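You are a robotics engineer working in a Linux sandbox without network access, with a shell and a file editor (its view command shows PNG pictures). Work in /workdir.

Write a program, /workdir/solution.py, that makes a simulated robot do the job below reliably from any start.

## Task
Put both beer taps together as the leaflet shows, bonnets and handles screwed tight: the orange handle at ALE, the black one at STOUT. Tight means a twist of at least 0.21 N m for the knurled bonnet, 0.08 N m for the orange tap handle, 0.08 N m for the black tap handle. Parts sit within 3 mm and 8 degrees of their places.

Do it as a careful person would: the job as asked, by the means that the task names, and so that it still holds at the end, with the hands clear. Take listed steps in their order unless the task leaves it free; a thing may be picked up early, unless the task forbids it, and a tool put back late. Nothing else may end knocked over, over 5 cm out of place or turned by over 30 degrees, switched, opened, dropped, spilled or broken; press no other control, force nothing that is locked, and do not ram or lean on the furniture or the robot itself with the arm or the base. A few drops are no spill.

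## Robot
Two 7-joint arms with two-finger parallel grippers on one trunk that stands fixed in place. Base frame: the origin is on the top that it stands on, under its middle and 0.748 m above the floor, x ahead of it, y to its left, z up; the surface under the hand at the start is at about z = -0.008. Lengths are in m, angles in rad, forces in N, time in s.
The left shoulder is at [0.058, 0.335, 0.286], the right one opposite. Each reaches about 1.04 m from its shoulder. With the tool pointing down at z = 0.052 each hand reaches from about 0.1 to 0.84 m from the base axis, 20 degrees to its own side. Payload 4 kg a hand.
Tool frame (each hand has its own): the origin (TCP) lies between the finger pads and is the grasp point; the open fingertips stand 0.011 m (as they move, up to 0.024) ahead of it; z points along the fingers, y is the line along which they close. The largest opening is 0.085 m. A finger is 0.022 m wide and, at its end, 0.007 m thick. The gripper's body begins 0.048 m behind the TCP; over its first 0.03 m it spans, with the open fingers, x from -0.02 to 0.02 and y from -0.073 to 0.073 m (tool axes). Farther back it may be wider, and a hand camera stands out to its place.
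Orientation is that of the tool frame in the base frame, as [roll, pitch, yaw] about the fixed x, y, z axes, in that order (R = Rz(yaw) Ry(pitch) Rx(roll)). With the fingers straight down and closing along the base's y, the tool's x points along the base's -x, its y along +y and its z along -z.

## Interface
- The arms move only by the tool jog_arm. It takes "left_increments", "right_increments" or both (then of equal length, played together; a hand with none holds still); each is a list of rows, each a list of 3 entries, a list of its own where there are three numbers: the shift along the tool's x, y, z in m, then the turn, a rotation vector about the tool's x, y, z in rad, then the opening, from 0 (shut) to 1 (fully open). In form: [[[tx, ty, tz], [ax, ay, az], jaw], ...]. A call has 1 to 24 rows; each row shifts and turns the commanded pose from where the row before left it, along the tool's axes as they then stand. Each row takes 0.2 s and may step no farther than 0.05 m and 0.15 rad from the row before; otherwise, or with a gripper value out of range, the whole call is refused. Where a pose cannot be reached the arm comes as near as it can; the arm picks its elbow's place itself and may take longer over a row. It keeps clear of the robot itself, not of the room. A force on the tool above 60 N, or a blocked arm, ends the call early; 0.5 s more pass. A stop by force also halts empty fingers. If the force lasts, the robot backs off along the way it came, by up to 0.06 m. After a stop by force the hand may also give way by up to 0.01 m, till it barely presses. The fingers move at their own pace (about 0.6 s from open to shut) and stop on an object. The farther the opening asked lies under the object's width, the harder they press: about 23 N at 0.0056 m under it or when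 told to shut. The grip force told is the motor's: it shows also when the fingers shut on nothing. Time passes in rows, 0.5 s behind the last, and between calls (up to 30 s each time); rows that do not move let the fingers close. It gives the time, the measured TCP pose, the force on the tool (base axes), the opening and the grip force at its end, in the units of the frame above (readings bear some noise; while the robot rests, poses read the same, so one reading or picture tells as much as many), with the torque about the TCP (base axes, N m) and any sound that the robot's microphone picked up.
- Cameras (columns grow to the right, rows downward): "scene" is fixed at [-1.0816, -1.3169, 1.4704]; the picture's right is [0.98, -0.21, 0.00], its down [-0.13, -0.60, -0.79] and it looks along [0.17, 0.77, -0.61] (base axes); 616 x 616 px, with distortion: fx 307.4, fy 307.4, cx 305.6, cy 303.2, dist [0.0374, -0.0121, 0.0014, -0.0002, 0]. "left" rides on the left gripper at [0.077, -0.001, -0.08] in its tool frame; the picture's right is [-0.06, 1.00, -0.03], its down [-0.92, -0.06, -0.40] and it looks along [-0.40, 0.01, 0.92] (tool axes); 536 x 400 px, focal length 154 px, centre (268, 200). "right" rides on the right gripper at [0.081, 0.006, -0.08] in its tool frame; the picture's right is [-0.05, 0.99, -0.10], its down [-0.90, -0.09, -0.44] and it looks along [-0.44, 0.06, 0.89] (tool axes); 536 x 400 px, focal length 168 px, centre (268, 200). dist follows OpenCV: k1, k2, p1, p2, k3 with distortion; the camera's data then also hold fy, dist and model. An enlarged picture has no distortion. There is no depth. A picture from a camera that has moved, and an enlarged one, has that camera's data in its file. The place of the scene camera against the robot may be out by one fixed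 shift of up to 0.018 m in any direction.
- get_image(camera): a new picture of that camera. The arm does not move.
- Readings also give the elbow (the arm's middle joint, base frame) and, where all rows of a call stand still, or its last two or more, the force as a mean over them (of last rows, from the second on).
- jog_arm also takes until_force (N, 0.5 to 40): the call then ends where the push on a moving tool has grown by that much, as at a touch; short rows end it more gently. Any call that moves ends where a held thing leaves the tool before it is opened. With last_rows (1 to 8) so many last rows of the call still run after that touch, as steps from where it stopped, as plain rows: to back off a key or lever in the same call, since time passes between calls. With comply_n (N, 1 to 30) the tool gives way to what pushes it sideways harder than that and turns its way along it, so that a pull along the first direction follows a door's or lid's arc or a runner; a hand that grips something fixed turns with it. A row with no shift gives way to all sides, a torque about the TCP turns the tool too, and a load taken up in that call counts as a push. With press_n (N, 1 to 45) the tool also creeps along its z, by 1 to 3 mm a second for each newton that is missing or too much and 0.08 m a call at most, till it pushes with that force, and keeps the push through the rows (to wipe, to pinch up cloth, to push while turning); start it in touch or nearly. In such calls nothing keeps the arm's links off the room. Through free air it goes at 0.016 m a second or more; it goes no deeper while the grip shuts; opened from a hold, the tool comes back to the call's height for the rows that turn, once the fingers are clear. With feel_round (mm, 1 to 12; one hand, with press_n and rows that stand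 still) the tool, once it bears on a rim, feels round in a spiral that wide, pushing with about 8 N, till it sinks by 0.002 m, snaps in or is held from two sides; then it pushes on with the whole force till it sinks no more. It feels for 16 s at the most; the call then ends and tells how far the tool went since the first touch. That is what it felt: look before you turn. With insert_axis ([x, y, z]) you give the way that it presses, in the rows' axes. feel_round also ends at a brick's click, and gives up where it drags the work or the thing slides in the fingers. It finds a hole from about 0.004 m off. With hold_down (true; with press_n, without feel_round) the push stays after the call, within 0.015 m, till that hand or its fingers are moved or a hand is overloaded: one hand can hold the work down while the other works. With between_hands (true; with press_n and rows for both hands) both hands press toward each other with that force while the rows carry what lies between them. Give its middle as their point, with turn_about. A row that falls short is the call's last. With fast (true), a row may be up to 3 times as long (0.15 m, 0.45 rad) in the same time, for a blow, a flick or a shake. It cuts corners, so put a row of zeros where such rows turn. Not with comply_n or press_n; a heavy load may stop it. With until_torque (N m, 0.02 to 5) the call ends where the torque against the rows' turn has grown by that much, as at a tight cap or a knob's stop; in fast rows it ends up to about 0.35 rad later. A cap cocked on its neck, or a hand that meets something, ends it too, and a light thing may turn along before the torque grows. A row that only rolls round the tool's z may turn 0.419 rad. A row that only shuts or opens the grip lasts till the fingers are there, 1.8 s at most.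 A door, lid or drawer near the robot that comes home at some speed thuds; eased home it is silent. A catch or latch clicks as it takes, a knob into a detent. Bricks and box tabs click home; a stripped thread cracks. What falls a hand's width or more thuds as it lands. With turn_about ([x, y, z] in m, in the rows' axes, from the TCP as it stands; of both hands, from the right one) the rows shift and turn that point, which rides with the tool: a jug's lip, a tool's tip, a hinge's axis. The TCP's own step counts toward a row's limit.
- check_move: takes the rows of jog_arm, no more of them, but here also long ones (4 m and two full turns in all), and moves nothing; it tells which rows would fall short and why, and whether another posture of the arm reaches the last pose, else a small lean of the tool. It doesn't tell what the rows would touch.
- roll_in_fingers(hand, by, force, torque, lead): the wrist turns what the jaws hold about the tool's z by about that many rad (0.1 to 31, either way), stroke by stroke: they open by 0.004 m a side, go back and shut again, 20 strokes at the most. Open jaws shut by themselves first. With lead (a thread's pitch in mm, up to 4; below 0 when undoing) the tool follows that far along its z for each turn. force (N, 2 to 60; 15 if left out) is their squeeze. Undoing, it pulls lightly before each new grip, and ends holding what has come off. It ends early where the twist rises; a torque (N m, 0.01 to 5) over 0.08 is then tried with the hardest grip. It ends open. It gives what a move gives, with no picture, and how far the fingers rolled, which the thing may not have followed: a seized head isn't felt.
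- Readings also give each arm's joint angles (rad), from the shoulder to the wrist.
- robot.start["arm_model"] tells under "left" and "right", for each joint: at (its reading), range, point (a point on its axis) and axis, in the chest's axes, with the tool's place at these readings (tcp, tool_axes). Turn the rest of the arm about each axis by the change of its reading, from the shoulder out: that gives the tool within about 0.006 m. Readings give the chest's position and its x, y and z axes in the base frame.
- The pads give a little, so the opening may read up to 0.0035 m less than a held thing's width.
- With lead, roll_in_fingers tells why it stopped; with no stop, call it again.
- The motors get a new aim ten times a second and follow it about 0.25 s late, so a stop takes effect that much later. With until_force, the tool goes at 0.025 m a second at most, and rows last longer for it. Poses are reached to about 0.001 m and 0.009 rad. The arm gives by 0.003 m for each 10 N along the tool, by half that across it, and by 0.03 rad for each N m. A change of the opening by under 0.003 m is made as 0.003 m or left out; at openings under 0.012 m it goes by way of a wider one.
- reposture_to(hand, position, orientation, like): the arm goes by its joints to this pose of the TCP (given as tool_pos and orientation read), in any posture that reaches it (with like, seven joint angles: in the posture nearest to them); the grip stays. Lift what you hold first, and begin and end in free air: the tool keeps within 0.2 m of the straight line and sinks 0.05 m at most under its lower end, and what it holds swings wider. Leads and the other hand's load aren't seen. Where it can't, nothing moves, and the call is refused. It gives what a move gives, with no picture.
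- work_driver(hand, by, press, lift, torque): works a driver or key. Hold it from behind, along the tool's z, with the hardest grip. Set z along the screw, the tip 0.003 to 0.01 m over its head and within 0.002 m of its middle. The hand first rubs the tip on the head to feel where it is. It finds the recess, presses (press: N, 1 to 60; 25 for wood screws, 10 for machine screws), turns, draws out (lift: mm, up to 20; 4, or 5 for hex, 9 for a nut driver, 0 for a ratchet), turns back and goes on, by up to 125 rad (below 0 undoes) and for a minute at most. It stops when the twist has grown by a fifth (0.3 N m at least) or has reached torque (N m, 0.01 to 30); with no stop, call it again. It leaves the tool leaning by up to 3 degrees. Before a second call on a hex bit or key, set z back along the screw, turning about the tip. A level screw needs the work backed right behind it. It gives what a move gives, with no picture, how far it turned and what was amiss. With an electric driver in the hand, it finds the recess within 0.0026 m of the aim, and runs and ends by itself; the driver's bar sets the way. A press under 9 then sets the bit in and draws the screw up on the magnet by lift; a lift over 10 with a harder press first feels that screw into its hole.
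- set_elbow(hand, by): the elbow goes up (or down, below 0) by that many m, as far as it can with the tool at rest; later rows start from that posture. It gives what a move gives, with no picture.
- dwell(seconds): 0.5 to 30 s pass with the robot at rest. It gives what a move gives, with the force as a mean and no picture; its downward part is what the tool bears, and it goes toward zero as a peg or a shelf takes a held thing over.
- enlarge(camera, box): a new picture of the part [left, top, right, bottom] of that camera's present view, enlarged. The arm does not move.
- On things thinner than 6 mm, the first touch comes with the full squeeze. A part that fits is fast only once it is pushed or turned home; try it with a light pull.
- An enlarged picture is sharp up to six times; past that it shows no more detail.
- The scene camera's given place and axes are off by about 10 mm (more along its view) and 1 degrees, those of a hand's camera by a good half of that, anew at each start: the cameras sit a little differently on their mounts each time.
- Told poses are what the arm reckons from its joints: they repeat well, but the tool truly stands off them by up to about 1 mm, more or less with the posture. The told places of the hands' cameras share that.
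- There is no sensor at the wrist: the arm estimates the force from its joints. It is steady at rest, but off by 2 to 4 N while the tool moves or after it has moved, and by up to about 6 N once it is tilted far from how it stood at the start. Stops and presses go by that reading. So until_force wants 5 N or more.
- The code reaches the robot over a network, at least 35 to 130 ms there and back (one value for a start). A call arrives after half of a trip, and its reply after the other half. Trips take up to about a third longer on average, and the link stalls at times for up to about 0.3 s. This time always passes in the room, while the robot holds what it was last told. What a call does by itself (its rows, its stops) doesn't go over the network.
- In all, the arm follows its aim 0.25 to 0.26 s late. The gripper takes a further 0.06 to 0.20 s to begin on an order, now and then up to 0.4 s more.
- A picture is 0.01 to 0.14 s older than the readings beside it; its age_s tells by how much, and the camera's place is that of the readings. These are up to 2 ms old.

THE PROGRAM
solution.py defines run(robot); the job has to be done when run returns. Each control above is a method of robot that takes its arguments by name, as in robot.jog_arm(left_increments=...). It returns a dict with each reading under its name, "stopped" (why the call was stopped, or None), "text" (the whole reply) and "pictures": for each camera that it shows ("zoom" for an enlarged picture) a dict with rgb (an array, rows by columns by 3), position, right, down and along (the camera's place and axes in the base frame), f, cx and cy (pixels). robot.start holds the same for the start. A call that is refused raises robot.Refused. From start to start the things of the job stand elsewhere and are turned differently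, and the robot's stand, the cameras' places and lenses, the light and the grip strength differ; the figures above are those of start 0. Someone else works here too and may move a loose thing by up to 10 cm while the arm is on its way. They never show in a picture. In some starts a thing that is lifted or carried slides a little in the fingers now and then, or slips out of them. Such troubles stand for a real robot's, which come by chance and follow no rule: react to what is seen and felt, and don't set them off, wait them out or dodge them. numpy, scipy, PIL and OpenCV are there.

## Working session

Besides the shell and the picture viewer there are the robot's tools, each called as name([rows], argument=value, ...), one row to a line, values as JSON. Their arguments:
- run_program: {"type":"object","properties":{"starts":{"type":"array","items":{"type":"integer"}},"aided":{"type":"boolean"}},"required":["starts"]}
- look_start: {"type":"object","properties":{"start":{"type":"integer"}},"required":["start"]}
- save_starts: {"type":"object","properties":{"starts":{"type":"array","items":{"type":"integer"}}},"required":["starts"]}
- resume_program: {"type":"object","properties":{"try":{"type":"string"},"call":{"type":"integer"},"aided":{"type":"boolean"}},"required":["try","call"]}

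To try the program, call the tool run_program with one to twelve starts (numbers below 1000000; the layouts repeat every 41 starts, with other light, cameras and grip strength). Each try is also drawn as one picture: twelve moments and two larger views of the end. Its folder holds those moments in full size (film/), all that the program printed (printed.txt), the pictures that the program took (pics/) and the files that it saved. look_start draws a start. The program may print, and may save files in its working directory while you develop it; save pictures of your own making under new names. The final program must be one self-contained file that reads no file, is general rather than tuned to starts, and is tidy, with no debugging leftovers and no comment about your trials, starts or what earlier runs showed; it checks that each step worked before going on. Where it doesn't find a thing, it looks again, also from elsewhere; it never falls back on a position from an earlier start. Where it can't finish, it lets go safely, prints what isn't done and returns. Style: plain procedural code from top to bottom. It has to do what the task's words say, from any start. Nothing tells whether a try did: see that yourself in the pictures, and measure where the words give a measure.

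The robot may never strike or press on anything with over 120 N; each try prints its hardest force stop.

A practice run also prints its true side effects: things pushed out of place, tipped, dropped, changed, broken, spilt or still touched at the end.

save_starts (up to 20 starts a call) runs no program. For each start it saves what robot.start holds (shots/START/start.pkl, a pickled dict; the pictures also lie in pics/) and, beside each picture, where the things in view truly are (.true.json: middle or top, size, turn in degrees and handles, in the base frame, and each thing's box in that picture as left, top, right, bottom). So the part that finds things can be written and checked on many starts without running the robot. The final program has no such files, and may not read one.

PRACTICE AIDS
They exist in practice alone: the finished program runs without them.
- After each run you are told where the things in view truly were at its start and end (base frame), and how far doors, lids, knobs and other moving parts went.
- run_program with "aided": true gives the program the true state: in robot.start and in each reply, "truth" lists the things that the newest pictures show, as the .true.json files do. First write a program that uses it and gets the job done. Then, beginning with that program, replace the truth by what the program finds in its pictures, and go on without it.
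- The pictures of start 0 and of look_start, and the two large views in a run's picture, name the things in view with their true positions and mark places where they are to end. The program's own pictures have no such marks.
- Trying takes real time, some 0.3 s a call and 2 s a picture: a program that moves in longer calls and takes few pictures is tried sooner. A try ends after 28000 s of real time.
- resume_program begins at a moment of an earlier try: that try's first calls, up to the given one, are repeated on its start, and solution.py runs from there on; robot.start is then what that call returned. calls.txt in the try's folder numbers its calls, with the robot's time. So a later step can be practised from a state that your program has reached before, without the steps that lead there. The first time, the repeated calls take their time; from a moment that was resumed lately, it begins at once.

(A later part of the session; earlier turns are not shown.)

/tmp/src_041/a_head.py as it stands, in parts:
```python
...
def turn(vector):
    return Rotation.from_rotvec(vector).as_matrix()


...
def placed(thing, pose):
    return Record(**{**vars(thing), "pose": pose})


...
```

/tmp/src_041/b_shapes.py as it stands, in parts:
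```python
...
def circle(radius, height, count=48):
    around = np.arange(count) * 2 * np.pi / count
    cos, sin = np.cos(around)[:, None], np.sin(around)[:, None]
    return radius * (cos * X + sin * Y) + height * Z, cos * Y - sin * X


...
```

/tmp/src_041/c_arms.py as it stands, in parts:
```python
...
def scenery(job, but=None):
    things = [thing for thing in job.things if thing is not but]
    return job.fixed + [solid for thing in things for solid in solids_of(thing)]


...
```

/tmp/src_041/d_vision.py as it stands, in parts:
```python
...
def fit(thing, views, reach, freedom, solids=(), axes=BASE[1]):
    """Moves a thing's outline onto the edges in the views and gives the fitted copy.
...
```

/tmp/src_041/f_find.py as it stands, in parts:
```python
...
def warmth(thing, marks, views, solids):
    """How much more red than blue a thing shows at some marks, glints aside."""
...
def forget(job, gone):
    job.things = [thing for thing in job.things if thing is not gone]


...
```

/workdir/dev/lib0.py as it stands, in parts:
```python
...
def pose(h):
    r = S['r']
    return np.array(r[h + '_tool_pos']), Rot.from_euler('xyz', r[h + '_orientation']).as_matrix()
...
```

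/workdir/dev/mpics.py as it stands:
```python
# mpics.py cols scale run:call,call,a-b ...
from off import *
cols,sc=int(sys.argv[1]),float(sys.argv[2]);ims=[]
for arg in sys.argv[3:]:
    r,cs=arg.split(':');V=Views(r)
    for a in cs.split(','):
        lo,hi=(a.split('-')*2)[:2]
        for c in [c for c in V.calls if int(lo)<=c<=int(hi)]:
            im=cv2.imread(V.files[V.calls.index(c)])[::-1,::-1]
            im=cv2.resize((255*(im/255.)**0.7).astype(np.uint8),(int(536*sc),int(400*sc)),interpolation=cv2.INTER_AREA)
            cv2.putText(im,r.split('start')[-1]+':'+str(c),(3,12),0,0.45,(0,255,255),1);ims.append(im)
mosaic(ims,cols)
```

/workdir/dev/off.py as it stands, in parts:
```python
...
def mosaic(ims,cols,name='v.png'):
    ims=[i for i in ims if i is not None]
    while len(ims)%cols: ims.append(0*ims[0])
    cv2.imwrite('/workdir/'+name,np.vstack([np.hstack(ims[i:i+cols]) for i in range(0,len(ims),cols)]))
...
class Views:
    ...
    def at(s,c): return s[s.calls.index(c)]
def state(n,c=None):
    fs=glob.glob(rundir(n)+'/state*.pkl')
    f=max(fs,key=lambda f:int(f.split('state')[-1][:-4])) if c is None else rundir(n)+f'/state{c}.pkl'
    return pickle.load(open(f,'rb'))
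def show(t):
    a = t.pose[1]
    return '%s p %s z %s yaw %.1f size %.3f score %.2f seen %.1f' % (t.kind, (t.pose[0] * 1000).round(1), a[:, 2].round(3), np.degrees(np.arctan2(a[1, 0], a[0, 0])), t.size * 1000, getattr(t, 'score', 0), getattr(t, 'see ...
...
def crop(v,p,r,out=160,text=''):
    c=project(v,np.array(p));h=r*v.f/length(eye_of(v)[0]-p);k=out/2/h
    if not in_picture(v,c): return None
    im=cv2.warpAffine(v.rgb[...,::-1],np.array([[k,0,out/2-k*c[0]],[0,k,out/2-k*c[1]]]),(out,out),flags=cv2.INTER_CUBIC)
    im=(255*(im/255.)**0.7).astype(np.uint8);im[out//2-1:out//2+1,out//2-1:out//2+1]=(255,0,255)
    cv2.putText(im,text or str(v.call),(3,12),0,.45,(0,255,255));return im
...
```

```bash
cd /workdir && cat src/f_find.py
```

```text
# ---------------------------------------------------------------- searching

PLAN = 768
LEAST_SCORE = {"lever": 0.45, "washer": 0.55, "bonnet": 0.45, "collar": 0.55,
               "orange handle": 0.42, "black handle": 0.42}


def plan_of(views, solids):
    """The edges in views from one eye, laid on the table at 1 mm a cell.

    Each cell holds its edge's doubled direction as a complex number no longer than 1.
    """
    eye = eye_of(views[0])[0]
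    ticks = (np.arange(PLAN) - (PLAN - 1) / 2) * MM
    points = eye * [1, 1, 0] + ticks[None, :, None] * X + ticks[:, None, None] * Y
    field, shows = np.zeros((PLAN, PLAN), np.complex64), np.zeros((PLAN, PLAN), np.float32)
    for view in views:
        pixels = project(view, points)
        image, inside = sample(view.image, pixels), in_picture(view, pixels, 1)
        rise = cv2.Sobel(image, -1, 1, 0, scale=0.125) + 1j * cv2.Sobel(image, -1, 0, 1, scale=0.125)
        rise = np.sum(rise[inside] ** 2, axis=1)
        field[inside], shows[inside] = rise / (np.abs(rise) + (3 * view.grain) ** 2), 1
    probes = points[3::6, 3::6].reshape(-1, 3)
    free = ~hidden(solids + views[0].blockers, eye, probes + 0.02 / eye[2] * (eye - probes))
    shows *= np.kron(free.reshape(PLAN // 6, -1), np.ones((6, 6)))
    return Record(eye=eye, field=field, shows=shows)


def agreement(plans, thing, headings, cell):
    """For each cell of each plan: how well both halves of an outline suit it, and at what heading."""
    cells = PLAN // cell
    fields = fft2([plan.field.reshape(cells, cell, cells, cell).mean(axis=(1, 3)) for plan in plans])
    waves = np.fft.fftfreq(cells).astype(np.float32)
    fields *= np.exp(-8 * (waves ** 2 + waves[:, None] ** 2))
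    axes, height = thing.pose[1], np.mean([plan.eye[2] for plan in plans])
    points, tangents = (part @ axes.T @ [1, 1j, 0] for part in outline(thing.kind, axes.T @ [1, 2, 2000]))
    points *= thing.size * height / (height - face_height(thing) - 5 * MM) / MM / cell
    best, best_heading = np.zeros((2, *fields.shape), np.float32)
    for heading in headings:
        spots, stamps = points * np.exp(1j * heading), np.zeros((2, cells, cells), np.complex64)
        np.add.at(stamps, tuple(np.rint([points.real > 0, spots.imag, spots.real]).astype(int)),
                  -2 * (tangents * np.exp(1j * heading)) ** 2 / len(points))
        score = np.minimum(*(ifft2(fields * np.conj(half)).real for half in fft2(stamps)))
        best_heading[score > best] = heading
        best = np.maximum(best, score)
    return np.stack([best, best_heading, [plan.shows[::cell, ::cell] for plan in plans]], axis=-1)


def face_height(thing):
    """The height of the outline that a thing shows from above."""
    place, axes = thing.pose
    return place[2] + np.median(outline(thing.kind, axes.T @ [1, 2, 2000])[0] @ axes[2]) * thing.size


def matches(plans, thing, headings, lifts, cell, count):
    """The poses, lifted and turned, in which a thing's outline suits all the plans best."""
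    eyes = np.array([plan.eye[:2] for plan in plans])
    corner, step = eyes.min(axis=0) - 0.36, cell * MM
    shape = tuple(int(n) for n in (np.ptp(eyes, axis=0) + 0.72) / step)
    maps = agreement(plans, thing, headings, cell)
    best = np.zeros((3, *shape[::-1]), np.float32)
    for lift in lifts:
        total, seen, top, heading = np.zeros((4, *shape[::-1]), np.float32)
        for plan, one in zip(plans, maps):
            grown = plan.eye[2] / (plan.eye[2] - face_height(thing) - lift)
            start = (corner - plan.eye[:2]) * grown / step + (len(one) - 1) / 2
            score, turned, shows = cv2.split(cv2.warpAffine(
                one, np.column_stack([grown * np.eye(2), start]), shape, flags=cv2.WARP_INVERSE_MAP))
            score *= shows
            heading, top = np.where(score > top, turned, heading), np.maximum(score, top)
            total, seen = total + score, seen + shows
        total /= seen + 0.5
        best = np.where(total > best[0], [total, heading, np.full_like(total, lift)], best)
    rows, columns = np.nonzero((best[0] > 0.05) & (best[0] == cv2.dilate(best[0], np.ones((15, 15)))))
    found = []
    for k in np.argsort(-best[0, rows, columns])[:count]:
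        score, heading, lift = best[:, rows[k], columns[k]]
        place = np.array([*(corner + step * np.array([columns[k], rows[k]])), thing.pose[0][2] + lift])
        found.append(placed(thing, (place, turn(heading * Z) @ thing.pose[1])))
    return found


def warmth(thing, marks, views, solids):
    """How much more red than blue a thing shows at some marks, glints aside."""
    points, found = thing.pose[0] + marks @ thing.pose[1].T * thing.size, [0.0]
    for view in views:
        pixels = project(view, points)
        red, green, blue = sample(view.rgb, pixels[None])[0].T + 1.0
        shows = in_picture(view, pixels) & ~hidden(solids + view.blockers, eye_of(view)[0], points)
        found += list(((red - blue) / (red + blue))[shows & (green < 235)])
    return np.median(found)


def colours_suit(job, part, views):
    """Whether a part shows brass, orange, or neither, where it should."""
    def warm(radius, heights, aside=0.0):
        marks = np.vstack([circle(radius, z, 8)[0] for z in heights])
        return warmth(part, marks + aside * np.cross(part.pose[1][2], Z), views, scenery(job))

    if part.kind in HANDLES:
        orange = warm(5, range(-25, 40, 8)) > 0.48
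        return orange == (part.kind == "orange handle") and warm(5, (-46, -42)) > 0.42
    if part.kind == "lever":
        stem = warm(2, range(-12, 28, 5))
        return stem > 0.5 and all(stem > warm(1, (0, 10, 20), aside) + 0.1 for aside in (11, -11) if is_lying(part))
    brass = warm(7, [HALF_HEIGHT[part.kind] * part.pose[1][2, 2]]) > 0.3
    return part.kind == "bonnet" or brass == (part.kind == "collar")


def is_lying(part):
    return abs(part.pose[1][2, 2]) < 0.7


def variants(part):
    """Other readings of the same edges: leaning, higher or lower, rolled or end for end."""
    place, axes = part.pose
    if is_lying(part):
        changes = [(lift, tilt, 0) for lift in (-0.007, 0, 0.008) for tilt in (0, -0.25, 0.25) if lift or tilt]
        if part.kind == "lever":
            changes += [(0, 0, 0.8), (0, 0, 1.6), (0, 0, 2.4), (0, np.pi, 0), (-0.007, np.pi, 0)]
        return [placed(part, (place + lift * Z, turn(tilt * np.cross(Z, axes[:, 2])) @ axes @ turn(spin * Z)))
                for lift, tilt, spin in changes]
    foot = HALF_HEIGHT[part.kind] * part.size * Z
    leans = turn((0.1 if part.kind == "lever" else 0.25) * np.array([X, -X, Y, -Y]))
    poses = [(place - foot + lean @ foot, lean @ axes) for lean in leans]
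    return [placed(part, pose) for pose in poses + [(place, axes @ turn(np.pi * X))] * (part.kind == "bonnet")]


def sits_on(tap, part):
    offset = part.pose[0] - tap.pose[0]
    return length(offset[:2]) < 0.008 and offset[2] > -0.004


def has_room(job, part, solids):
    """Whether a part could lie there without sinking into something."""
    middles, radius = spine(part)
    if part.kind == job.wanted and any(sits_on(tap, part) and part.kind not in tap.parts for tap in job.taps):
        return True
    if part.kind in BOARD_SEAT and not is_lying(part):
        return distance(solids, part.pose[0]) > -0.008
    return distance(solids + [slab(job.table)], middles).min() > 0.5 * radius - 2.5 * MM


def fit_part(job, part, views):
    """The part fitted where it lies. Its score is 0 if it hardly shows or has no room there."""
    def fitted(guess):
        found = fit(guess, views, reach, freedom, solids)
        found.score *= found.seen > 0.8 and has_room(job, found, solids)
        return found

    solids = scenery(job, part)
    reach = max(3, is_lying(part) * HALF_HEIGHT[part.kind] / 5.8) * MM
    freedom = [0.006, 0.006, 0.006, 0.2, 0.2, 0.2 * is_lying(part), 0]
    best = fitted(part)
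    for least in (0, 0.25):
        if least <= best.score < 0.55:
            best = best_of([best] + [fitted(guess) for guess in variants(best if least else part)
                                     if has_room(job, guess, solids)])
    return best


def resting_poses(job, kind):
    """The ways in which a kind of part can rest on the table, each with the headings to try."""
    half, radius = HALF_HEIGHT[kind], RADIUS[kind]
    if kind in HANDLES or kind == "lever":
        ways = [(1.55, 0.9 * radius, np.arange(0, 2 * np.pi, 0.09))]
    else:
        ways = [(tilt, half, [0]) for tilt in ((0, np.pi) if kind == "bonnet" else (0,))]
        ways.append((np.pi / 2, radius, np.arange(0, 2 * np.pi, 0.2)))
    return [(Record(kind=kind, size=job.size, pose=((job.table + height * job.size) * Z, turn(tilt * X))),
             headings) for tilt, height, headings in ways]


def find_boards(job, plans, views):
    """Puts the drying boards that show on the map, with the levers and washers on them."""
    lying = Record(kind="board", size=job.size, pose=((job.table + BOARD * job.size) * Z, np.eye(3)))
    seats = []
    for guess in matches(plans, lying, np.arange(0, np.pi, 0.05), [0], 3, 4):
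        board = fit(guess, views, 0.004, [0.004, 0.004, 0.0005, 0, 0, 0.05, 0], job.fixed)
        if board.score < 0.65 or board.seen < 1:
            continue
        known = [thing for thing in job.things
                 if thing.kind == "board" and length(thing.pose[0] - board.pose[0]) < 0.115]
        ways = []
        for half in (0, np.pi):
            way = placed(board, (board.pose[0], board.pose[1] @ turn(half * Z)))
            way.seats = [Record(kind=kind, size=job.size,
                                pose=compose(way.pose, (seat * job.size, turn(np.pi / 2 * Z))))
                         for kind, seat in BOARD_SEAT.items()]
            way.score = sum(fit_part(job, seat, views).score for seat in way.seats)
            way.score += sum(0.5 * thing.pose[1][:, 0] @ way.pose[1][:, 0] for thing in known)
            ways.append(way)
        job.things = [thing for thing in job.things if not among(thing, known)] + [best_of(ways)]
        seats += best_of(ways).seats
    return seats


def loose_parts(job, kinds=SECTION):
    fitted = [part for tap in job.taps for part in tap.parts.values()]
    return [thing for thing in job.things if thing.kind in kinds and not among(thing, fitted)]


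def forget(job, gone):
    job.things = [thing for thing in job.things if thing is not gone]


def is_taken(job, part):
    return any(length(thing.pose[0] - part.pose[0]) < 0.008 for thing in job.things if thing.kind in SECTION)


def missing(job, kind):
    return (1 if kind in HANDLES else 2) - sum(thing.kind == kind for thing in job.things)


def add_parts(job, found, share):
    """Puts the best of some fitted parts on the map, if they reach this share of the least score."""
    for part in sorted(found, key=lambda part: -part.score / LEAST_SCORE[part.kind]):
        if (part.score > share * LEAST_SCORE[part.kind] and missing(job, part.kind) > 0
                and not is_taken(job, part) and has_room(job, part, scenery(job))):
            job.things.append(part)


def find_parts(job, stations):
    """Takes parts that have gone off the map, and puts the missing ones on it where they show."""
    plans = [plan_of(views, job.fixed) for views in stations]
    views = sum(stations, [])
    seats = find_boards(job, plans, views)
    for part in loose_parts(job):
        again = fit_part(job, part, views)
        if again.seen > 1.5 and again.score < LEAST_SCORE[part.kind]:
            forget(job, part)
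    found = []
    for kind in (*HANDLES, "lever", "washer", "collar", "bonnet"):
        for way in [None] + resting_poses(job, kind):
            if missing(job, kind) > 0:
                guesses = matches(plans, *way, np.arange(0, 0.024, 0.003), 2, 60) if way else seats
                guesses = [guess for guess in guesses if guess.kind == kind and not is_taken(job, guess)]
                guesses.sort(key=lambda guess: not colours_suit(job, guess, views))
                for some in (guesses[:3], guesses[3:7]):
                    fits = [fit_part(job, guess, views) for guess in some if missing(job, kind) > 0]
                    found += [part for part in fits if colours_suit(job, part, views)]
                    add_parts(job, found, 1)
    if not loose_parts(job, [job.wanted]):
        add_parts(job, [part for part in found if part.kind == job.wanted
                        and all(length(part.pose[0] - place) > 0.012 for place in job.empty_places)], 0.75)
```

```bash
cd /workdir/dev && sed -n 60,140p off.py; cat qlost.py; python3 mpics.py 4 0.7 041_start21:124-140 | tail -1
```

```text
            if x-grid<x0 and y%(2*grid)==0: cv2.putText(im,str(y),p,0,.35,(255,255,0))
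            if y-grid<y0 and x%(2*grid)==0: cv2.putText(im,str(x),p,0,.35,(255,255,0))
    return im
def rundir(n):
    n=str(n)
    return glob.glob(f'/workdir/runs/{n}' if '_' in n else f'/workdir/runs/{int(n):03d}_*')[0]
class Views:
    def __init__(s,n):
        s.d=rundir(n);s.V=pickle.load(open(s.d+'/views.pkl','rb'))
        s.files=sorted([f for f in glob.glob(s.d+'/pics/*.png') if '/000_' not in f],key=lambda f:int(os.path.basename(f).split('_')[0]))[-len(s.V):]
        s.calls=[v['call'] for v in s.V]
    def __len__(s): return len(s.V)
    def __getitem__(s,i):
        d=s.V[i];rgb=cv2.imread(s.files[i])[...,::-1].copy();eye=compose(d['tool'],d['lens'].told)
        v=make_view(dict(rgb=rgb,f=d['f'],cx=d['centre'][0]+.5,cy=d['centre'][1]+.5,position=eye[0],right=eye[1][:,0],down=eye[1][:,1],along=eye[1][:,2]),d['lens'],d['blockers'])
        v.call=d['call'];v.truth=d.get('truth');return v
    def at(s,c): return s[s.calls.index(c)]
def state(n,c=None):
    fs=glob.glob(rundir(n)+'/state*.pkl')
    f=max(fs,key=lambda f:int(f.split('state')[-1][:-4])) if c is None else rundir(n)+f'/state{c}.pkl'
    return pickle.load(open(f,'rb'))
def show(t):
    a = t.pose[1]
    return '%s p %s z %s yaw %.1f size %.3f score %.2f seen %.1f' % (t.kind, (t.pose[0] * 1000).round(1), a[:, 2].round(3), np.degrees(np.arctan2(a[1, 0], a[0, 0])), t.size * 1000, getattr(t, 'score', 0), getattr(t, 'seen', 0))
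def truth(s):
    T={}
    for f in glob.glob(f'/workdir/shots/{s}/pics/*.true.json'):
        j=json.load(open(f));j=j if isinstance(j,list) else j.get('things',j)
        for t in j: T[(t['name'],tuple(t['centre']))]=t
    return list(T.values())
RUNS=[os.path.basename(d) for d in sorted(glob.glob('/workdir/runs/02[23]_*'),key=lambda d:int(d.split('start')[-1]))]
def dataset(run):
    V=Views(run);job=state(run)
    T={}
    for v in V.V:
        for t in v['truth'] or []: T[t['name'],tuple(t['centre'])]=t
    return V,job,list(T.values())
def recal(V,job):
    out=[]
    for k,arm in enumerate(job.arms.values()):
        lens=[d['lens'] for d in V.V if np.allclose(d['lens'].told[0],arm.lens.told[0])][0]
        mine=[d['call'] for d in V.V if d['lens'] is lens and job.stations[0][-1]<d['call']<job.stations[1+3*k][0]]
        views=[V.at(c) for c in mine];lens.pose=lens.told;seen=job.labels[0]
        for reach in (0.014, 0.014, 0.004):
            rough = [fit(seen, [view], reach, [0.01, 0.01, 0.01, 0, 0, 0.1, 0]) for view in views]
            S = [(view, fit(guess, [view], 0.002, [0.01, 0.01, 0.01, 0.02, 0.02, 0.1, 0])) for view, guess in zip(views, rough)]
            S = [(view, found) for view, found in S if found.score > 0.72]
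            seen = calibrate(lens, S)
        seen.n=len(S);out.append(seen)
    return out
def crop(v,p,r,out=160,text=''):
    c=project(v,np.array(p));h=r*v.f/length(eye_of(v)[0]-p);k=out/2/h
    if not in_picture(v,c): return None
    im=cv2.warpAffine(v.rgb[...,::-1],np.array([[k,0,out/2-k*c[0]],[0,k,out/2-k*c[1]]]),(out,out),flags=cv2.INTER_CUBIC)
    im=(255*(im/255.)**0.7).astype(np.uint8);im[out//2-1:out//2+1,out//2-1:out//2+1]=(255,0,255)
    cv2.putText(im,text or str(v.call),(3,12),0,.45,(0,255,255));return im
def first_survey(r):
    c=min(int(f.split('state')[-1][:-4]) for f in glob.glob(rundir(r)+'/state*.pkl'));job=state(r,c);V=Views(r)
    st=[];idx=[i for i,d in enumerate(V.V) if d['call']<=c]
    for i in idx:
        if st and V.calls[i]==V.calls[st[-1][-1]]+1: st[-1].append(i)
        else: st.append([i])
    job.empty_places=[]
    return job,[[V[i] for i in s] for s in st if len(s)==4]
def st_before(r,c):
    cs=[int(f.split('state')[-1][:-4]) for f in glob.glob(rundir(r)+'/state*.pkl')]
    return state(r,max([x for x in cs if x<c] or cs))
def tri(V,marks,sc=1.0):
    "marks: (call,u,v) in the flipped mosaic tile at scale sc"
    A=np.zeros((3,3));b=np.zeros(3);R=[]
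    for c,u,v in marks:
        w=V.at(c);h,wd=w.rgb.shape[:2];px=np.array([wd-1-u/sc*wd/536,h-1-v/sc*h/400]);e,ax=eye_of(w);d=unit(ax@np.r_[(px-w.centre)/w.f,1]);M=np.eye(3)-np.outer(d,d);A+=M;b+=M@e;R.append((M,e))
    p=np.linalg.solve(A,b);return (p*1000).round(1),[round(length(M@(p-e))*1000,1) for M,e in R]
# qlost.py RUN kind x y z(mm) calls... : replay find_parts with the wanted part taken off the map
import off,re
from off import *
def stations_at(V,c):
    st=[];i=V.calls.index(c)
    while i>=3 and V.calls[i]-V.calls[i-3]==3 and len(st)<6 and (not st or V.calls[i+1]-V.calls[i]<9):
        st.append([V[k] for k in range(i-3,i+1)]);i-=4
    return st
def replay(r,kind,c,n,T=None):
    V=Views(r);job=st_before(r,c);job.wanted=kind;job.fixed=ROBOT_BODY+job.fixed[8 if r<'041' else 10:];job.empty_places=[]
    for p in loose_parts(job,[kind]): forget(job,p)
    st=stations_at(V,c)[:n];out=[]
    def fp(job,part,views):
        f=fit_part(job,part,views)
        if part.kind==kind: out.append('%s%.2f/%.1f%s'%('*'*int(T is not None and length(part.pose[0]-T)<.03),f.score,f.seen,'' if colours_suit(job,f,views) else 'c'))
        return f
    off.fit_part=fp;t=time.time();find_parts(job,st);off.fit_part=fit_part
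    print(r,c,len(st),'%.0fs'%(time.time()-t),' '.join(out),[show(p) for p in loose_parts(job,[kind])])
if __name__=='__main__':
    r,kind=sys.argv[2:4];T=np.array(sys.argv[4:7],float)*MM
    L=[(int(m[1]),int(m[2])) for l in open(rundir(r)+'/log.txt') for m in [re.match(r'\[(\d+) .*> find_parts +\[(\d+)\]',l)] if m]
    for c,n in [x for x in L if int(sys.argv[7])<=x[0]<=int(sys.argv[8])][int(sys.argv[1])::2]: replay(r,kind,c,n,T)
```

View /workdir/v.png

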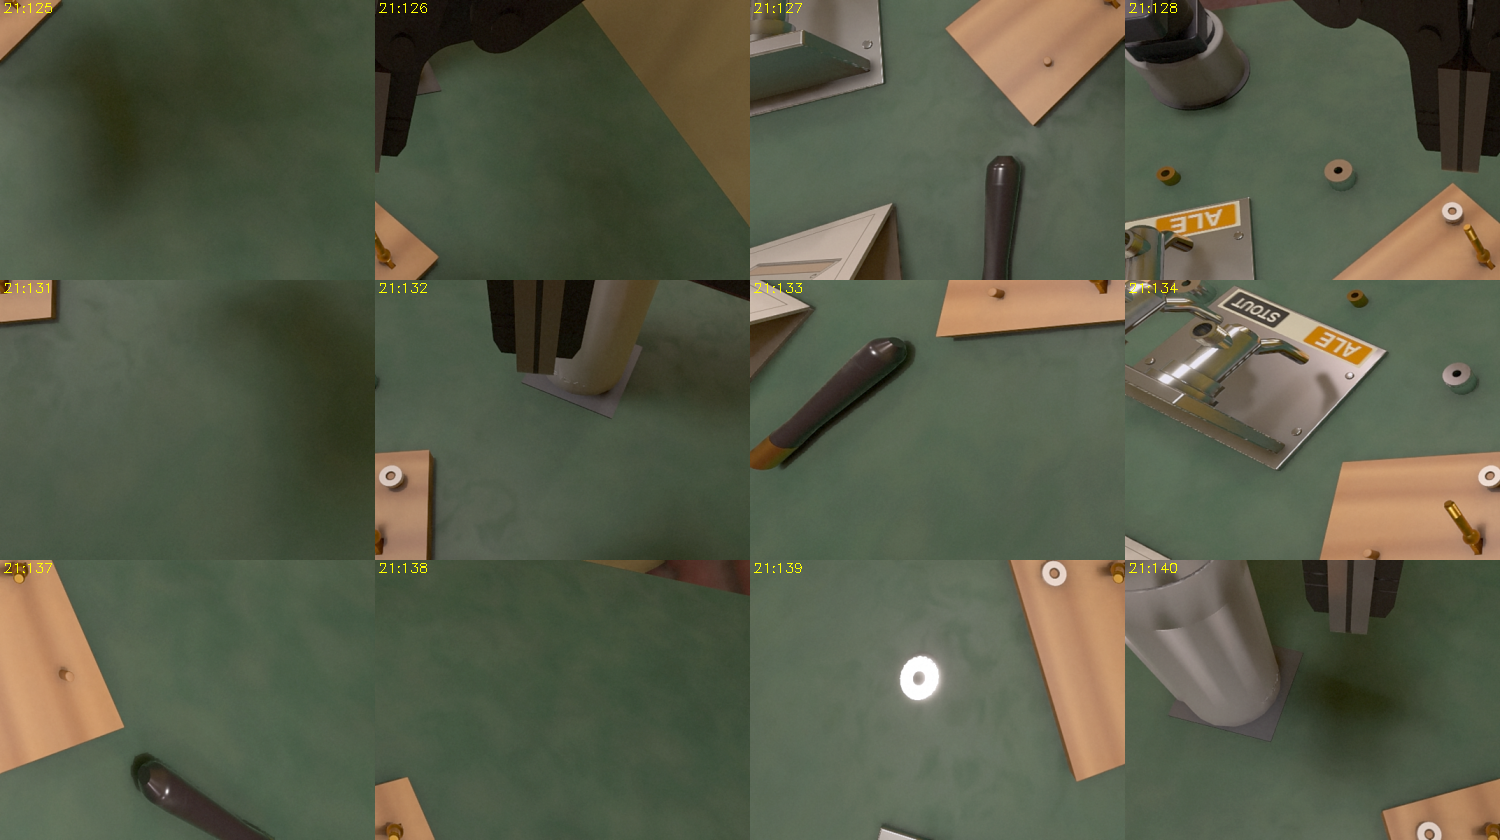

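```bash
cd /workdir/dev && cat > /tmp/q1.py <<'EOF'
import sys; sys.path.insert(0,'/workdir/dev')
from off import *
V=Views('041_start21');p=np.array([.313,.244,.036])
ims=[]
for i,c in enumerate(V.calls):
    if c>122 and c<420:
        d=V.V[i]
        v=V[i];im=crop(v,p,.045,250)
        if im is not None: ims.append(im)
mosaic(ims[:18],6)
EOF
python3 /tmp/q1.py; cd ..; sed -n 1,110p src/b_shapes.py
```

```text
# ---------------------------------------------------------------- shapes, in mm

# Cross sections (radius, height) of the turned parts, about their middles, as fitted.
HANDLE = [(0.1, 52.5), (6.2, 52.5), (12.9, 43.2), (13.3, 41.5), (13.1, 30.0), (8.6, -24.0),
          (9.5, -35.2), (9.4, -35.22), (9.4, -52.5), (4.1, -52.5)]
SECTION = {
    "lever": [(0.1, 30.0), (3.9, 30.0), (3.9, -6.0), (6.8, -11.5), (0.1, -18.3)],
    "washer": [(4.45, -2.5), (4.45, 2.5), (9.87, 2.5), (9.87, -2.5)],
    "bonnet": [(4.85, 8.5), (14.2, 8.5), (14.75, 6.2), (14.75, -8.5), (11.05, -8.5)],
    "collar": [(4.45, -5.0), (4.45, 5.0), (9.07, 5.0), (9.07, -5.0)],
    "orange handle": HANDLE,
    "black handle": HANDLE,
}
HALF_HEIGHT = {kind: max(z for _, z in section) for kind, section in SECTION.items()}
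RADIUS = {kind: max(r for r, _ in section) for kind, section in SECTION.items()}
HANDLES = ("orange handle", "black handle")
RINGS = ("washer", "bonnet", "collar")

# The stand's axes: origin in the middle of its label, x toward the back plate.
PLATE = 5.0
NECKS = np.array([(67.3, 58.0, 84.7), (67.3, -58.0, 84.7)])

# A drying board's axes: origin in the middle of its top, x along its length.
BOARD = 18.0
BOARD_SEAT = {"lever": np.array([-45.0, 30.0, 18.6]), "washer": np.array([-55.0, -30.0, 10.0])}

# The edges that a finger's pad shows to its own camera when the hand is wide open, in tool axes.
PAD_EDGES = [((11.5, 43.8, -26), (11.5, 43.8, 6)), ((11.5, 49.1, -26), (11.5, 49.1, -2)),
             ((11.5, 43.8, -27), (11.5, 49.1, -27)), ((11.5, 42, 7.1), (11.5, 48.7, 7.1)),
             ((-5.5, 42.6, 10.6), (6.5, 42.6, 10.6)), ((-10, 42.6, -25), (-10, 42.6, 6))]

BASE = np.zeros(3), np.eye(3)
LEVER_CORE = [rod(BASE, (0, 0, -8), (0, 0, 28.8), 3.7, 1), box(BASE, (-5.6, -1.8, -29.8), (5.6, 1.8, -12), 1)]
ROBOT_BODY = [rod(BASE, (0, 0, -20), (0, 0, 55), 51), box(BASE, (-120, -35, 40), (72, 35, 80)),
              rod(BASE, (0, 0, 60), (-150, 0, 720), 32), box(BASE, (-180, -70, 720), (-30, 70, 880)),
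              *(rod(BASE, (60, y, 0), (60, y, 160), 48) for y in (330, -330)),
              *(rod(BASE, (60, y, 160), (60, y, 345), 56) for y in (330, -330)),
              *(box(BASE, (10, y - 50, -20), (110, y + 50, 0)) for y in (330, -330))]


def rectangle(x0, x1, y0, y1, z, step=3.0):
    """Points and tangents along a level rectangle's sides, short of the corners."""
    corners = np.array([(x0, y0, z), (x1, y0, z), (x1, y1, z), (x0, y1, z)], float)
    return joined([line(a, b, step, 4.0) for a, b in zip(corners, np.roll(corners, -1, axis=0))])


def line(a, b, step, inset=0.0):
    a, b = np.array(a, float), np.array(b, float)
    along = np.linspace(inset, length(b - a) - inset, max(int(length(b - a) / step), 2))
    return a + along[:, None] * unit(b - a), np.tile(unit(b - a), (len(along), 1))


def circle(radius, height, count=48):
    around = np.arange(count) * 2 * np.pi / count
    cos, sin = np.cos(around)[:, None], np.sin(around)[:, None]
    return radius * (cos * X + sin * Y) + height * Z, cos * Y - sin * X


def joined(curves):
    return tuple(np.vstack(column) for column in zip(*curves))


def turned_outline(section, eye):
    """The rims and flanks of a turned part that show from the eye."""
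    corners = np.array(section)
    sides = np.roll(corners, -1, axis=0) - corners
    normals = unit(sides[:, ::-1] * [-1, 1])
    step = max(1.0, np.ptp(corners[:, 1]) / 55)
    away, bearing = np.hypot(eye[0], eye[1]) + 1e-6, np.arctan2(eye[1], eye[0])
    curves = []
    for k, (radius, height) in enumerate(corners):
        faces = [n for n in (normals[k - 1], normals[k]) if n[0] > -0.5]
        if normals[k - 1] @ normals[k] < 0.85 and radius > 1:
            points, tangents = circle(radius, height, max(int(5 * radius / step), 28))
            outward = (points[:, :2] @ eye[:2]) / radius - radius
            shows = np.any([n[0] * outward + n[1] * (eye[2] - height) > 0 for n in faces], axis=0)
            curves.append((points[shows], tangents[shows]))
        if normals[k, 0] > 0.3:
            cos = (radius - normals[k, 1] / normals[k, 0] * (eye[2] - height)) / away
            count = round(length(sides[k]) / step * away / length(eye))
            if abs(cos) < 0.97 and count:
                flank = corners[k] + (np.arange(count)[:, None] + 0.5) / count * sides[k]
                for around in (bearing - np.arccos(cos), bearing + np.arccos(cos)):
                    plane = np.array([(np.cos(around), np.sin(around), 0), Z])
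                    curves.append((flank @ plane, np.tile(unit(sides[k]) @ plane, (count, 1))))
    return joined(curves)


def lever_outline(eye):
    """What shows of a lever's top face, stem, ball and flat tang."""
    middle, side = -11.5 * Z, 3.9 * unit(np.cross(Z, eye))
    rim, tangents = (part @ swing(Z, unit(eye - middle)).T for part in circle(6.8, 0, 32))
    tang = np.array([(5.8, 2, -30), (-5.8, 2, -30), (-5.8, -2, -30), (5.8, -2, -30)])
    points, tangents = joined([
        circle(3, 30, 28), (middle + rim, tangents),
        *(line(way * side - 5 * Z, way * side + 28 * Z, 1.6 / max(np.sin(angle(eye, Z)), 0.1)) for way in (1, -1)),
        *(line(a, b, 1.1, 0.7) for a, b in zip(tang, np.roll(tang, 1, axis=0))),
        *(line(a, a + 9 * Z, 1.6, 0.7) for a in tang)])
    sight = unit(points - eye)
    behind_ball = (length(np.cross(sight, middle - eye)) < 6.6) & (length(points - eye) > length(middle - eye))
    shows = ~behind_ball & ~hidden(LEVER_CORE, eye, points)
    return points[shows], tangents[shows]


def bonnet_outline(eye):
    """A bonnet's outside, and what shows of its bore through its open end."""
    points, tangents = circle(4.85, 4.8, 36)
    at_rim = points + (eye - points) * (-8.5 - 4.8) / min(eye[2] - 4.8, -1e-6)
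    shows = length(at_rim[:, :2]) < 10.6
    return joined([turned_outline(SECTION["bonnet"], eye), (points[shows], tangents[shows])])
```

View /workdir/v.png

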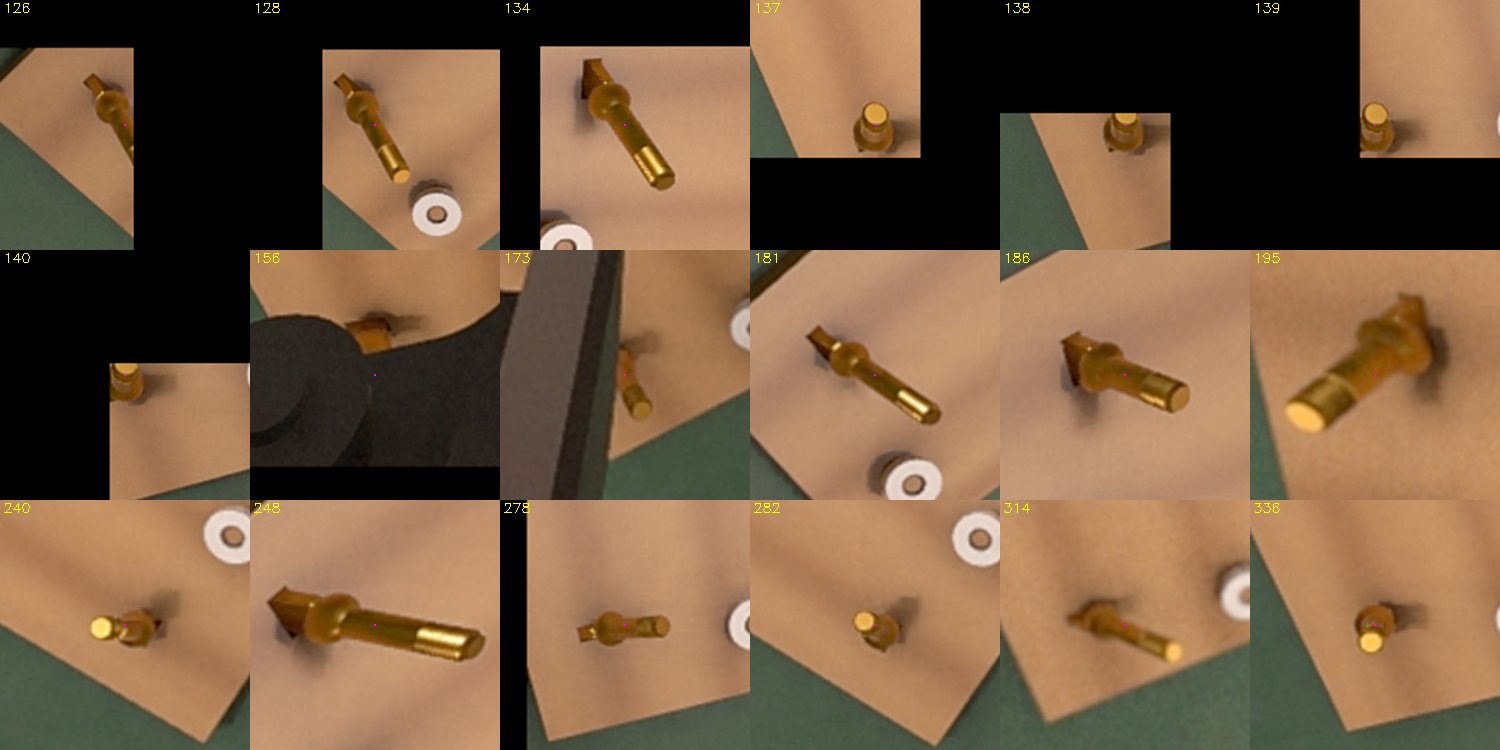

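```bash
cd /workdir/dev && cat ../src/d_vision.py | sed -n 1,135p; cat > /tmp/q2.py <<'EOF'
import sys; sys.path.insert(0,'/workdir/dev')
from off import *
V=Views('041_start21');job=state('041_start21',105)
views=[V.at(c) for c in V.calls if 124<c<=140]
lv=[t for t in job.things if t.kind=='lever' and t.pose[0][1]>0][0];forget(job,lv)
foot=lv.pose[0]-0.02*Z
out=[];t=time.time()
for lean in (0.2,0.35,0.5,0.65):
  for way in circle(lean,0,16)[0]:
    g=placed(lv,(foot+turn(way)@(0.025*Z),turn(way)@lv.pose[1]))
    w=warmth(g,np.vstack([circle(2,z,8)[0] for z in range(-12,28,5)]),views,[])
    w2=warmth(g,np.vstack([circle(2,z,8)[0] for z in range(13,30,4)]),views,[])
    f=fit(g,views,0.003,[0.006, 0.006, 0.006, 0.2, 0.2, 0, 0],scenery(job))
    out.append((f.score,w,w2,way,f))
print(time.time()-t)
for s,w,w2,way,f in sorted(out,key=lambda o:-o[0])[:12]: print('%.2f %.2f %.2f'%(s,w,w2),way,show(f))
print(sum(o[1]>0.5 for o in out),sum(o[2]>0.5 for o in out))
EOF
python3 /tmp/q2.py
```

```text
# ---------------------------------------------------------------- fitting outlines

def camera_pose(picture):
    return picture["position"], np.column_stack([picture[k] for k in ("right", "down", "along")])


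def make_view(picture, lens, blockers):
    """A picture, the tool pose it was taken from, and the solids in its way."""
    image = cv2.GaussianBlur(np.sqrt(picture["rgb"].astype(np.float32) + 8), (0, 0), 0.7)
    view = Record(rgb=picture["rgb"], f=picture["f"], lens=lens, blockers=blockers,
                  centre=np.array([picture["cx"], picture["cy"]]) - 0.5,
                  tool=compose(camera_pose(picture), invert(lens.told)), image=image)
    view.grain = float(np.median(length(cv2.Sobel(image, -1, 1, 0, scale=0.125)))) + 0.01
    return view


def eye_of(view):
    return compose(view.tool, view.lens.pose)


def project(view, points):
    eye, axes = eye_of(view)
    local = (points - eye) @ axes
    return local[..., :2] / np.maximum(local[..., 2:], MM) * view.f + view.centre


def in_picture(view, pixels, border=2):
    height, width = view.image.shape[:2]
    u, v = pixels[..., 0], pixels[..., 1]
    return (u > border) & (v > border) & (u < width - 1 - border) & (v < height - 1 - border)


def sample(image, pixels):
    pixels = np.clip(pixels, -1, 9999).astype(np.float32)
    return cv2.remap(image, pixels, None, cv2.INTER_LINEAR, borderMode=cv2.BORDER_REPLICATE)


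def edges_near(view, thing, reach, solids):
    """Looks for edges across a thing's outline, up to reach m to each side of it."""
    eye = eye_of(view)[0]
    place, axes = thing.pose
    points, tangents = outline(thing.kind, axes.T @ (eye - place) / thing.size)
    points, tangents = place + points @ axes.T * thing.size, tangents @ axes.T
    pixels = project(view, points)
    seen = in_picture(view, pixels)
    if seen.sum() >= 8:
        seen[seen] = ~hidden(solids + view.blockers, eye, points[seen])
    if seen.sum() < 8:
        return None
    points, pixels = points[seen], pixels[seen]
    along = unit(project(view, points + 1e-5 * tangents[seen]) - pixels)
    across = along[:, ::-1] * [1, -1]
    span = int(np.clip(reach * view.f / length(place - eye), 2, 60)) + 2
    steps = np.arange(-span, span + 0.25, 0.5)
    line = pixels[:, None] + steps[:, None] * across[:, None]
    before, on, after = (sample(view.image, line + k * along[:, None]) for k in (-1.5, 0, 1.5))
    profile = (before + on + after) / 3
    rise = length(profile[:, 2:] - profile[:, :-2])
    slant = length(after - before)[:, 2:-2] / 3
    left, peak, right = rise[:, :-2], rise[:, 1:-1], rise[:, 2:]
    strength = peak ** 2 / (peak ** 2 + 8 * slant ** 2 + (2 * view.grain) ** 2)
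    strength *= (peak > left) & (peak >= right) & (peak > 0.35 * cv2.dilate(peak, np.ones((1, 13))))
    if thing.kind == "label":
        strength *= np.sum(profile[:, 3:-1] - profile[:, 1:-3], axis=2) < 0
    offset = steps[2:-2] + 0.25 * (right - left) / np.maximum(2 * peak - left - right, 1e-6)
    best = np.argsort(-strength, axis=1)[:, :5]
    return Record(view=view, points=points, pixels=pixels, across=across, share=seen.mean(),
                  offset=np.take_along_axis(offset, best, 1), seen=seen,
                  strength=np.take_along_axis(strength, best, 1),
                  zoom=view.f / length(place - eye))


def pull(edges, spread):
    """How far, in pixels, and how firmly the edges draw each outline point."""
    spread = max(spread * edges.zoom, 0.7)
    weight = edges.strength ** 2 * np.exp(-0.5 * np.minimum(edges.offset / spread, 30) ** 2)
    offset = np.sum(weight * edges.offset, axis=1) / (weight.sum(axis=1) + 1e-9)
    return offset, weight.max(axis=1)


def pixel_slope(edges):
    """Pixels across the outline for each m that its points move."""
    eye, axes = eye_of(edges.view)
    local = (edges.points - eye) @ axes
    depth = local[:, 2:]
    lean = np.sum(edges.across * local[:, :2], axis=1, keepdims=True) / depth
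    return np.hstack([edges.across, -lean]) * (edges.view.f / depth) @ axes.T


def fit(thing, views, reach, freedom, solids=(), axes=BASE[1]):
    """Moves a thing's outline onto the edges in the views and gives the fitted copy.

    freedom tells how far its place (3), turn (3) and size (1) may be out, in these axes;
    each picture may shift a little too. The copy's score tells what share of its outline
    lies on an edge, and seen in how many views.
    """
    thing = Record(**vars(thing))
    views = [Record(**vars(view)) for view in views if edges_near(view, thing, 0, list(solids))]
    freedom = np.concatenate([freedom, np.repeat([0.0015 * view.f for view in views], 2)]) + 1e-9
    total = np.zeros(len(freedom))
    spreads = [reach * 0.6 ** k for k in range(1, 12) if reach * 0.6 ** k > 0.15 * MM]
    for spread in spreads[:1] + spreads + [0.15 * MM] * 2:
        found = {k: edges_near(view, thing, 2.5 * spread, list(solids)) for k, view in enumerate(views)}
        found = {k: edges for k, edges in found.items() if edges}
        normal, drive = np.diag(freedom ** -2), -total / freedom ** 2
        for k, edges in found.items():
            offset, weight = pull(edges, spread)
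            slope, arm = pixel_slope(edges) @ axes, (edges.points - thing.pose[0]) @ axes
            rows = np.column_stack([slope, np.cross(arm, slope), np.sum(arm * slope, axis=1),
                                    np.kron(np.arange(len(views)) == k, edges.across)])
            weight = weight / max(spread * edges.zoom, 0.7) ** 2
            normal += rows.T @ (rows * weight[:, None])
            drive += rows.T @ (weight * offset)
        step = np.linalg.solve(normal, drive)
        total += step
        thing.pose = thing.pose[0] + axes @ step[:3], turn(axes @ step[3:6]) @ thing.pose[1]
        thing.size *= 1 + step[6]
        for view, shift in zip(views, step[7:].reshape(-1, 2)):
            view.centre = view.centre + shift
    strain = length((total / freedom)[7:].reshape(-1, 2))
    thing.seen = sum(edges.share for edges in found.values())
    thing.score = sum(np.sqrt(pull(edges, 0.25 * MM)[1]).mean() * edges.share / (1 + (strain[k] / 9) ** 2)
                      for k, edges in found.items()) / (thing.seen + 0.1)
    return thing


def best_of(things):
    return max(things, key=lambda thing: thing.score)


def fit_about(thing, step, *how):
    """The best fit that starts where a thing is thought to be, or a step to any side of it."""
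    return best_of(fit(placed(thing, shifted(thing.pose, thing.pose[1] @ [x, y, 0])), *how)
                   for x, y in product({0, step, -step}, repeat=2))

21.93209719657898
0.69 0.88 0.69 [ 0.3536 -0.3536  0.    ] lever p [313.3 244.8  35.7] z [-0.34  -0.322  0.884] yaw 28.3 size 0.943 score 0.69 seen 5.2
0.40 0.86 0.43 [ 0.3234 -0.1339  0.    ] lever p [316.6 245.   36.9] z [-0.047 -0.294  0.955] yaw 27.8 size 0.943 score 0.40 seen 4.2
0.36 0.68 0.42 [ 0.4596 -0.4596  0.    ] lever p [312.4 243.1  35.6] z [-0.369 -0.431  0.824] yaw 24.9 size 0.943 score 0.36 seen 5.2
0.32 0.79 0.64 [ 0.2475 -0.2475  0.    ] lever p [314.3 245.9  37.5] z [-0.248 -0.194  0.949] yaw 29.7 size 0.943 score 0.32 seen 5.1
0.30 0.64 0.41 [ 0.4619 -0.1913  0.    ] lever p [315.4 243.1  35.3] z [-0.168 -0.45   0.877] yaw 25.8 size 0.943 score 0.30 seen 4.2
0.28 0.75 0.45 [ 0.1339 -0.3234  0.    ] lever p [313.2 247.4  37.3] z [-0.311 -0.119  0.943] yaw 30.3 size 0.943 score 0.28 seen 5.2
0.22 0.56 0.45 [ 0.2487 -0.6005  0.    ] lever p [308.7 246.7  30.7] z [-0.598 -0.252  0.761] yaw 31.9 size 0.943 score 0.22 seen 5.0
0.22 0.71 0.55 [ 0.1913 -0.4619  0.    ] lever p [311.4 247.5  33.9] z [-0.468 -0.218  0.856] yaw 30.2 size 0.943 score 0.22 seen 5.6
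0.21 0.44 0.42 [ 0.6005 -0.2487  0.    ] lever p [315.7 239.7  31.6] z [-0.238 -0.607  0.758] yaw 21.7 size 0.943 score 0.21 seen 4.3
0.21 0.43 0.42 [0.2475 0.2475 0.    ] lever p [327.5 248.5  36.5] z [ 0.26  -0.266  0.928] yaw 30.7 size 0.943 score 0.21 seen 5.3
0.20 0.43 0.33 [-0.1848  0.0765  0.    ] lever p [324.3 257.8  39.4] z [0.08  0.201 0.976] yaw 28.8 size 0.943 score 0.20 seen 4.6
0.20 0.44 0.43 [-0.2475 -0.2475  0.    ] lever p [316.1 258.4  34.1] z [-0.239  0.308  0.921] yaw 30.7 size 0.943 score 0.20 seen 4.3
14 4
```

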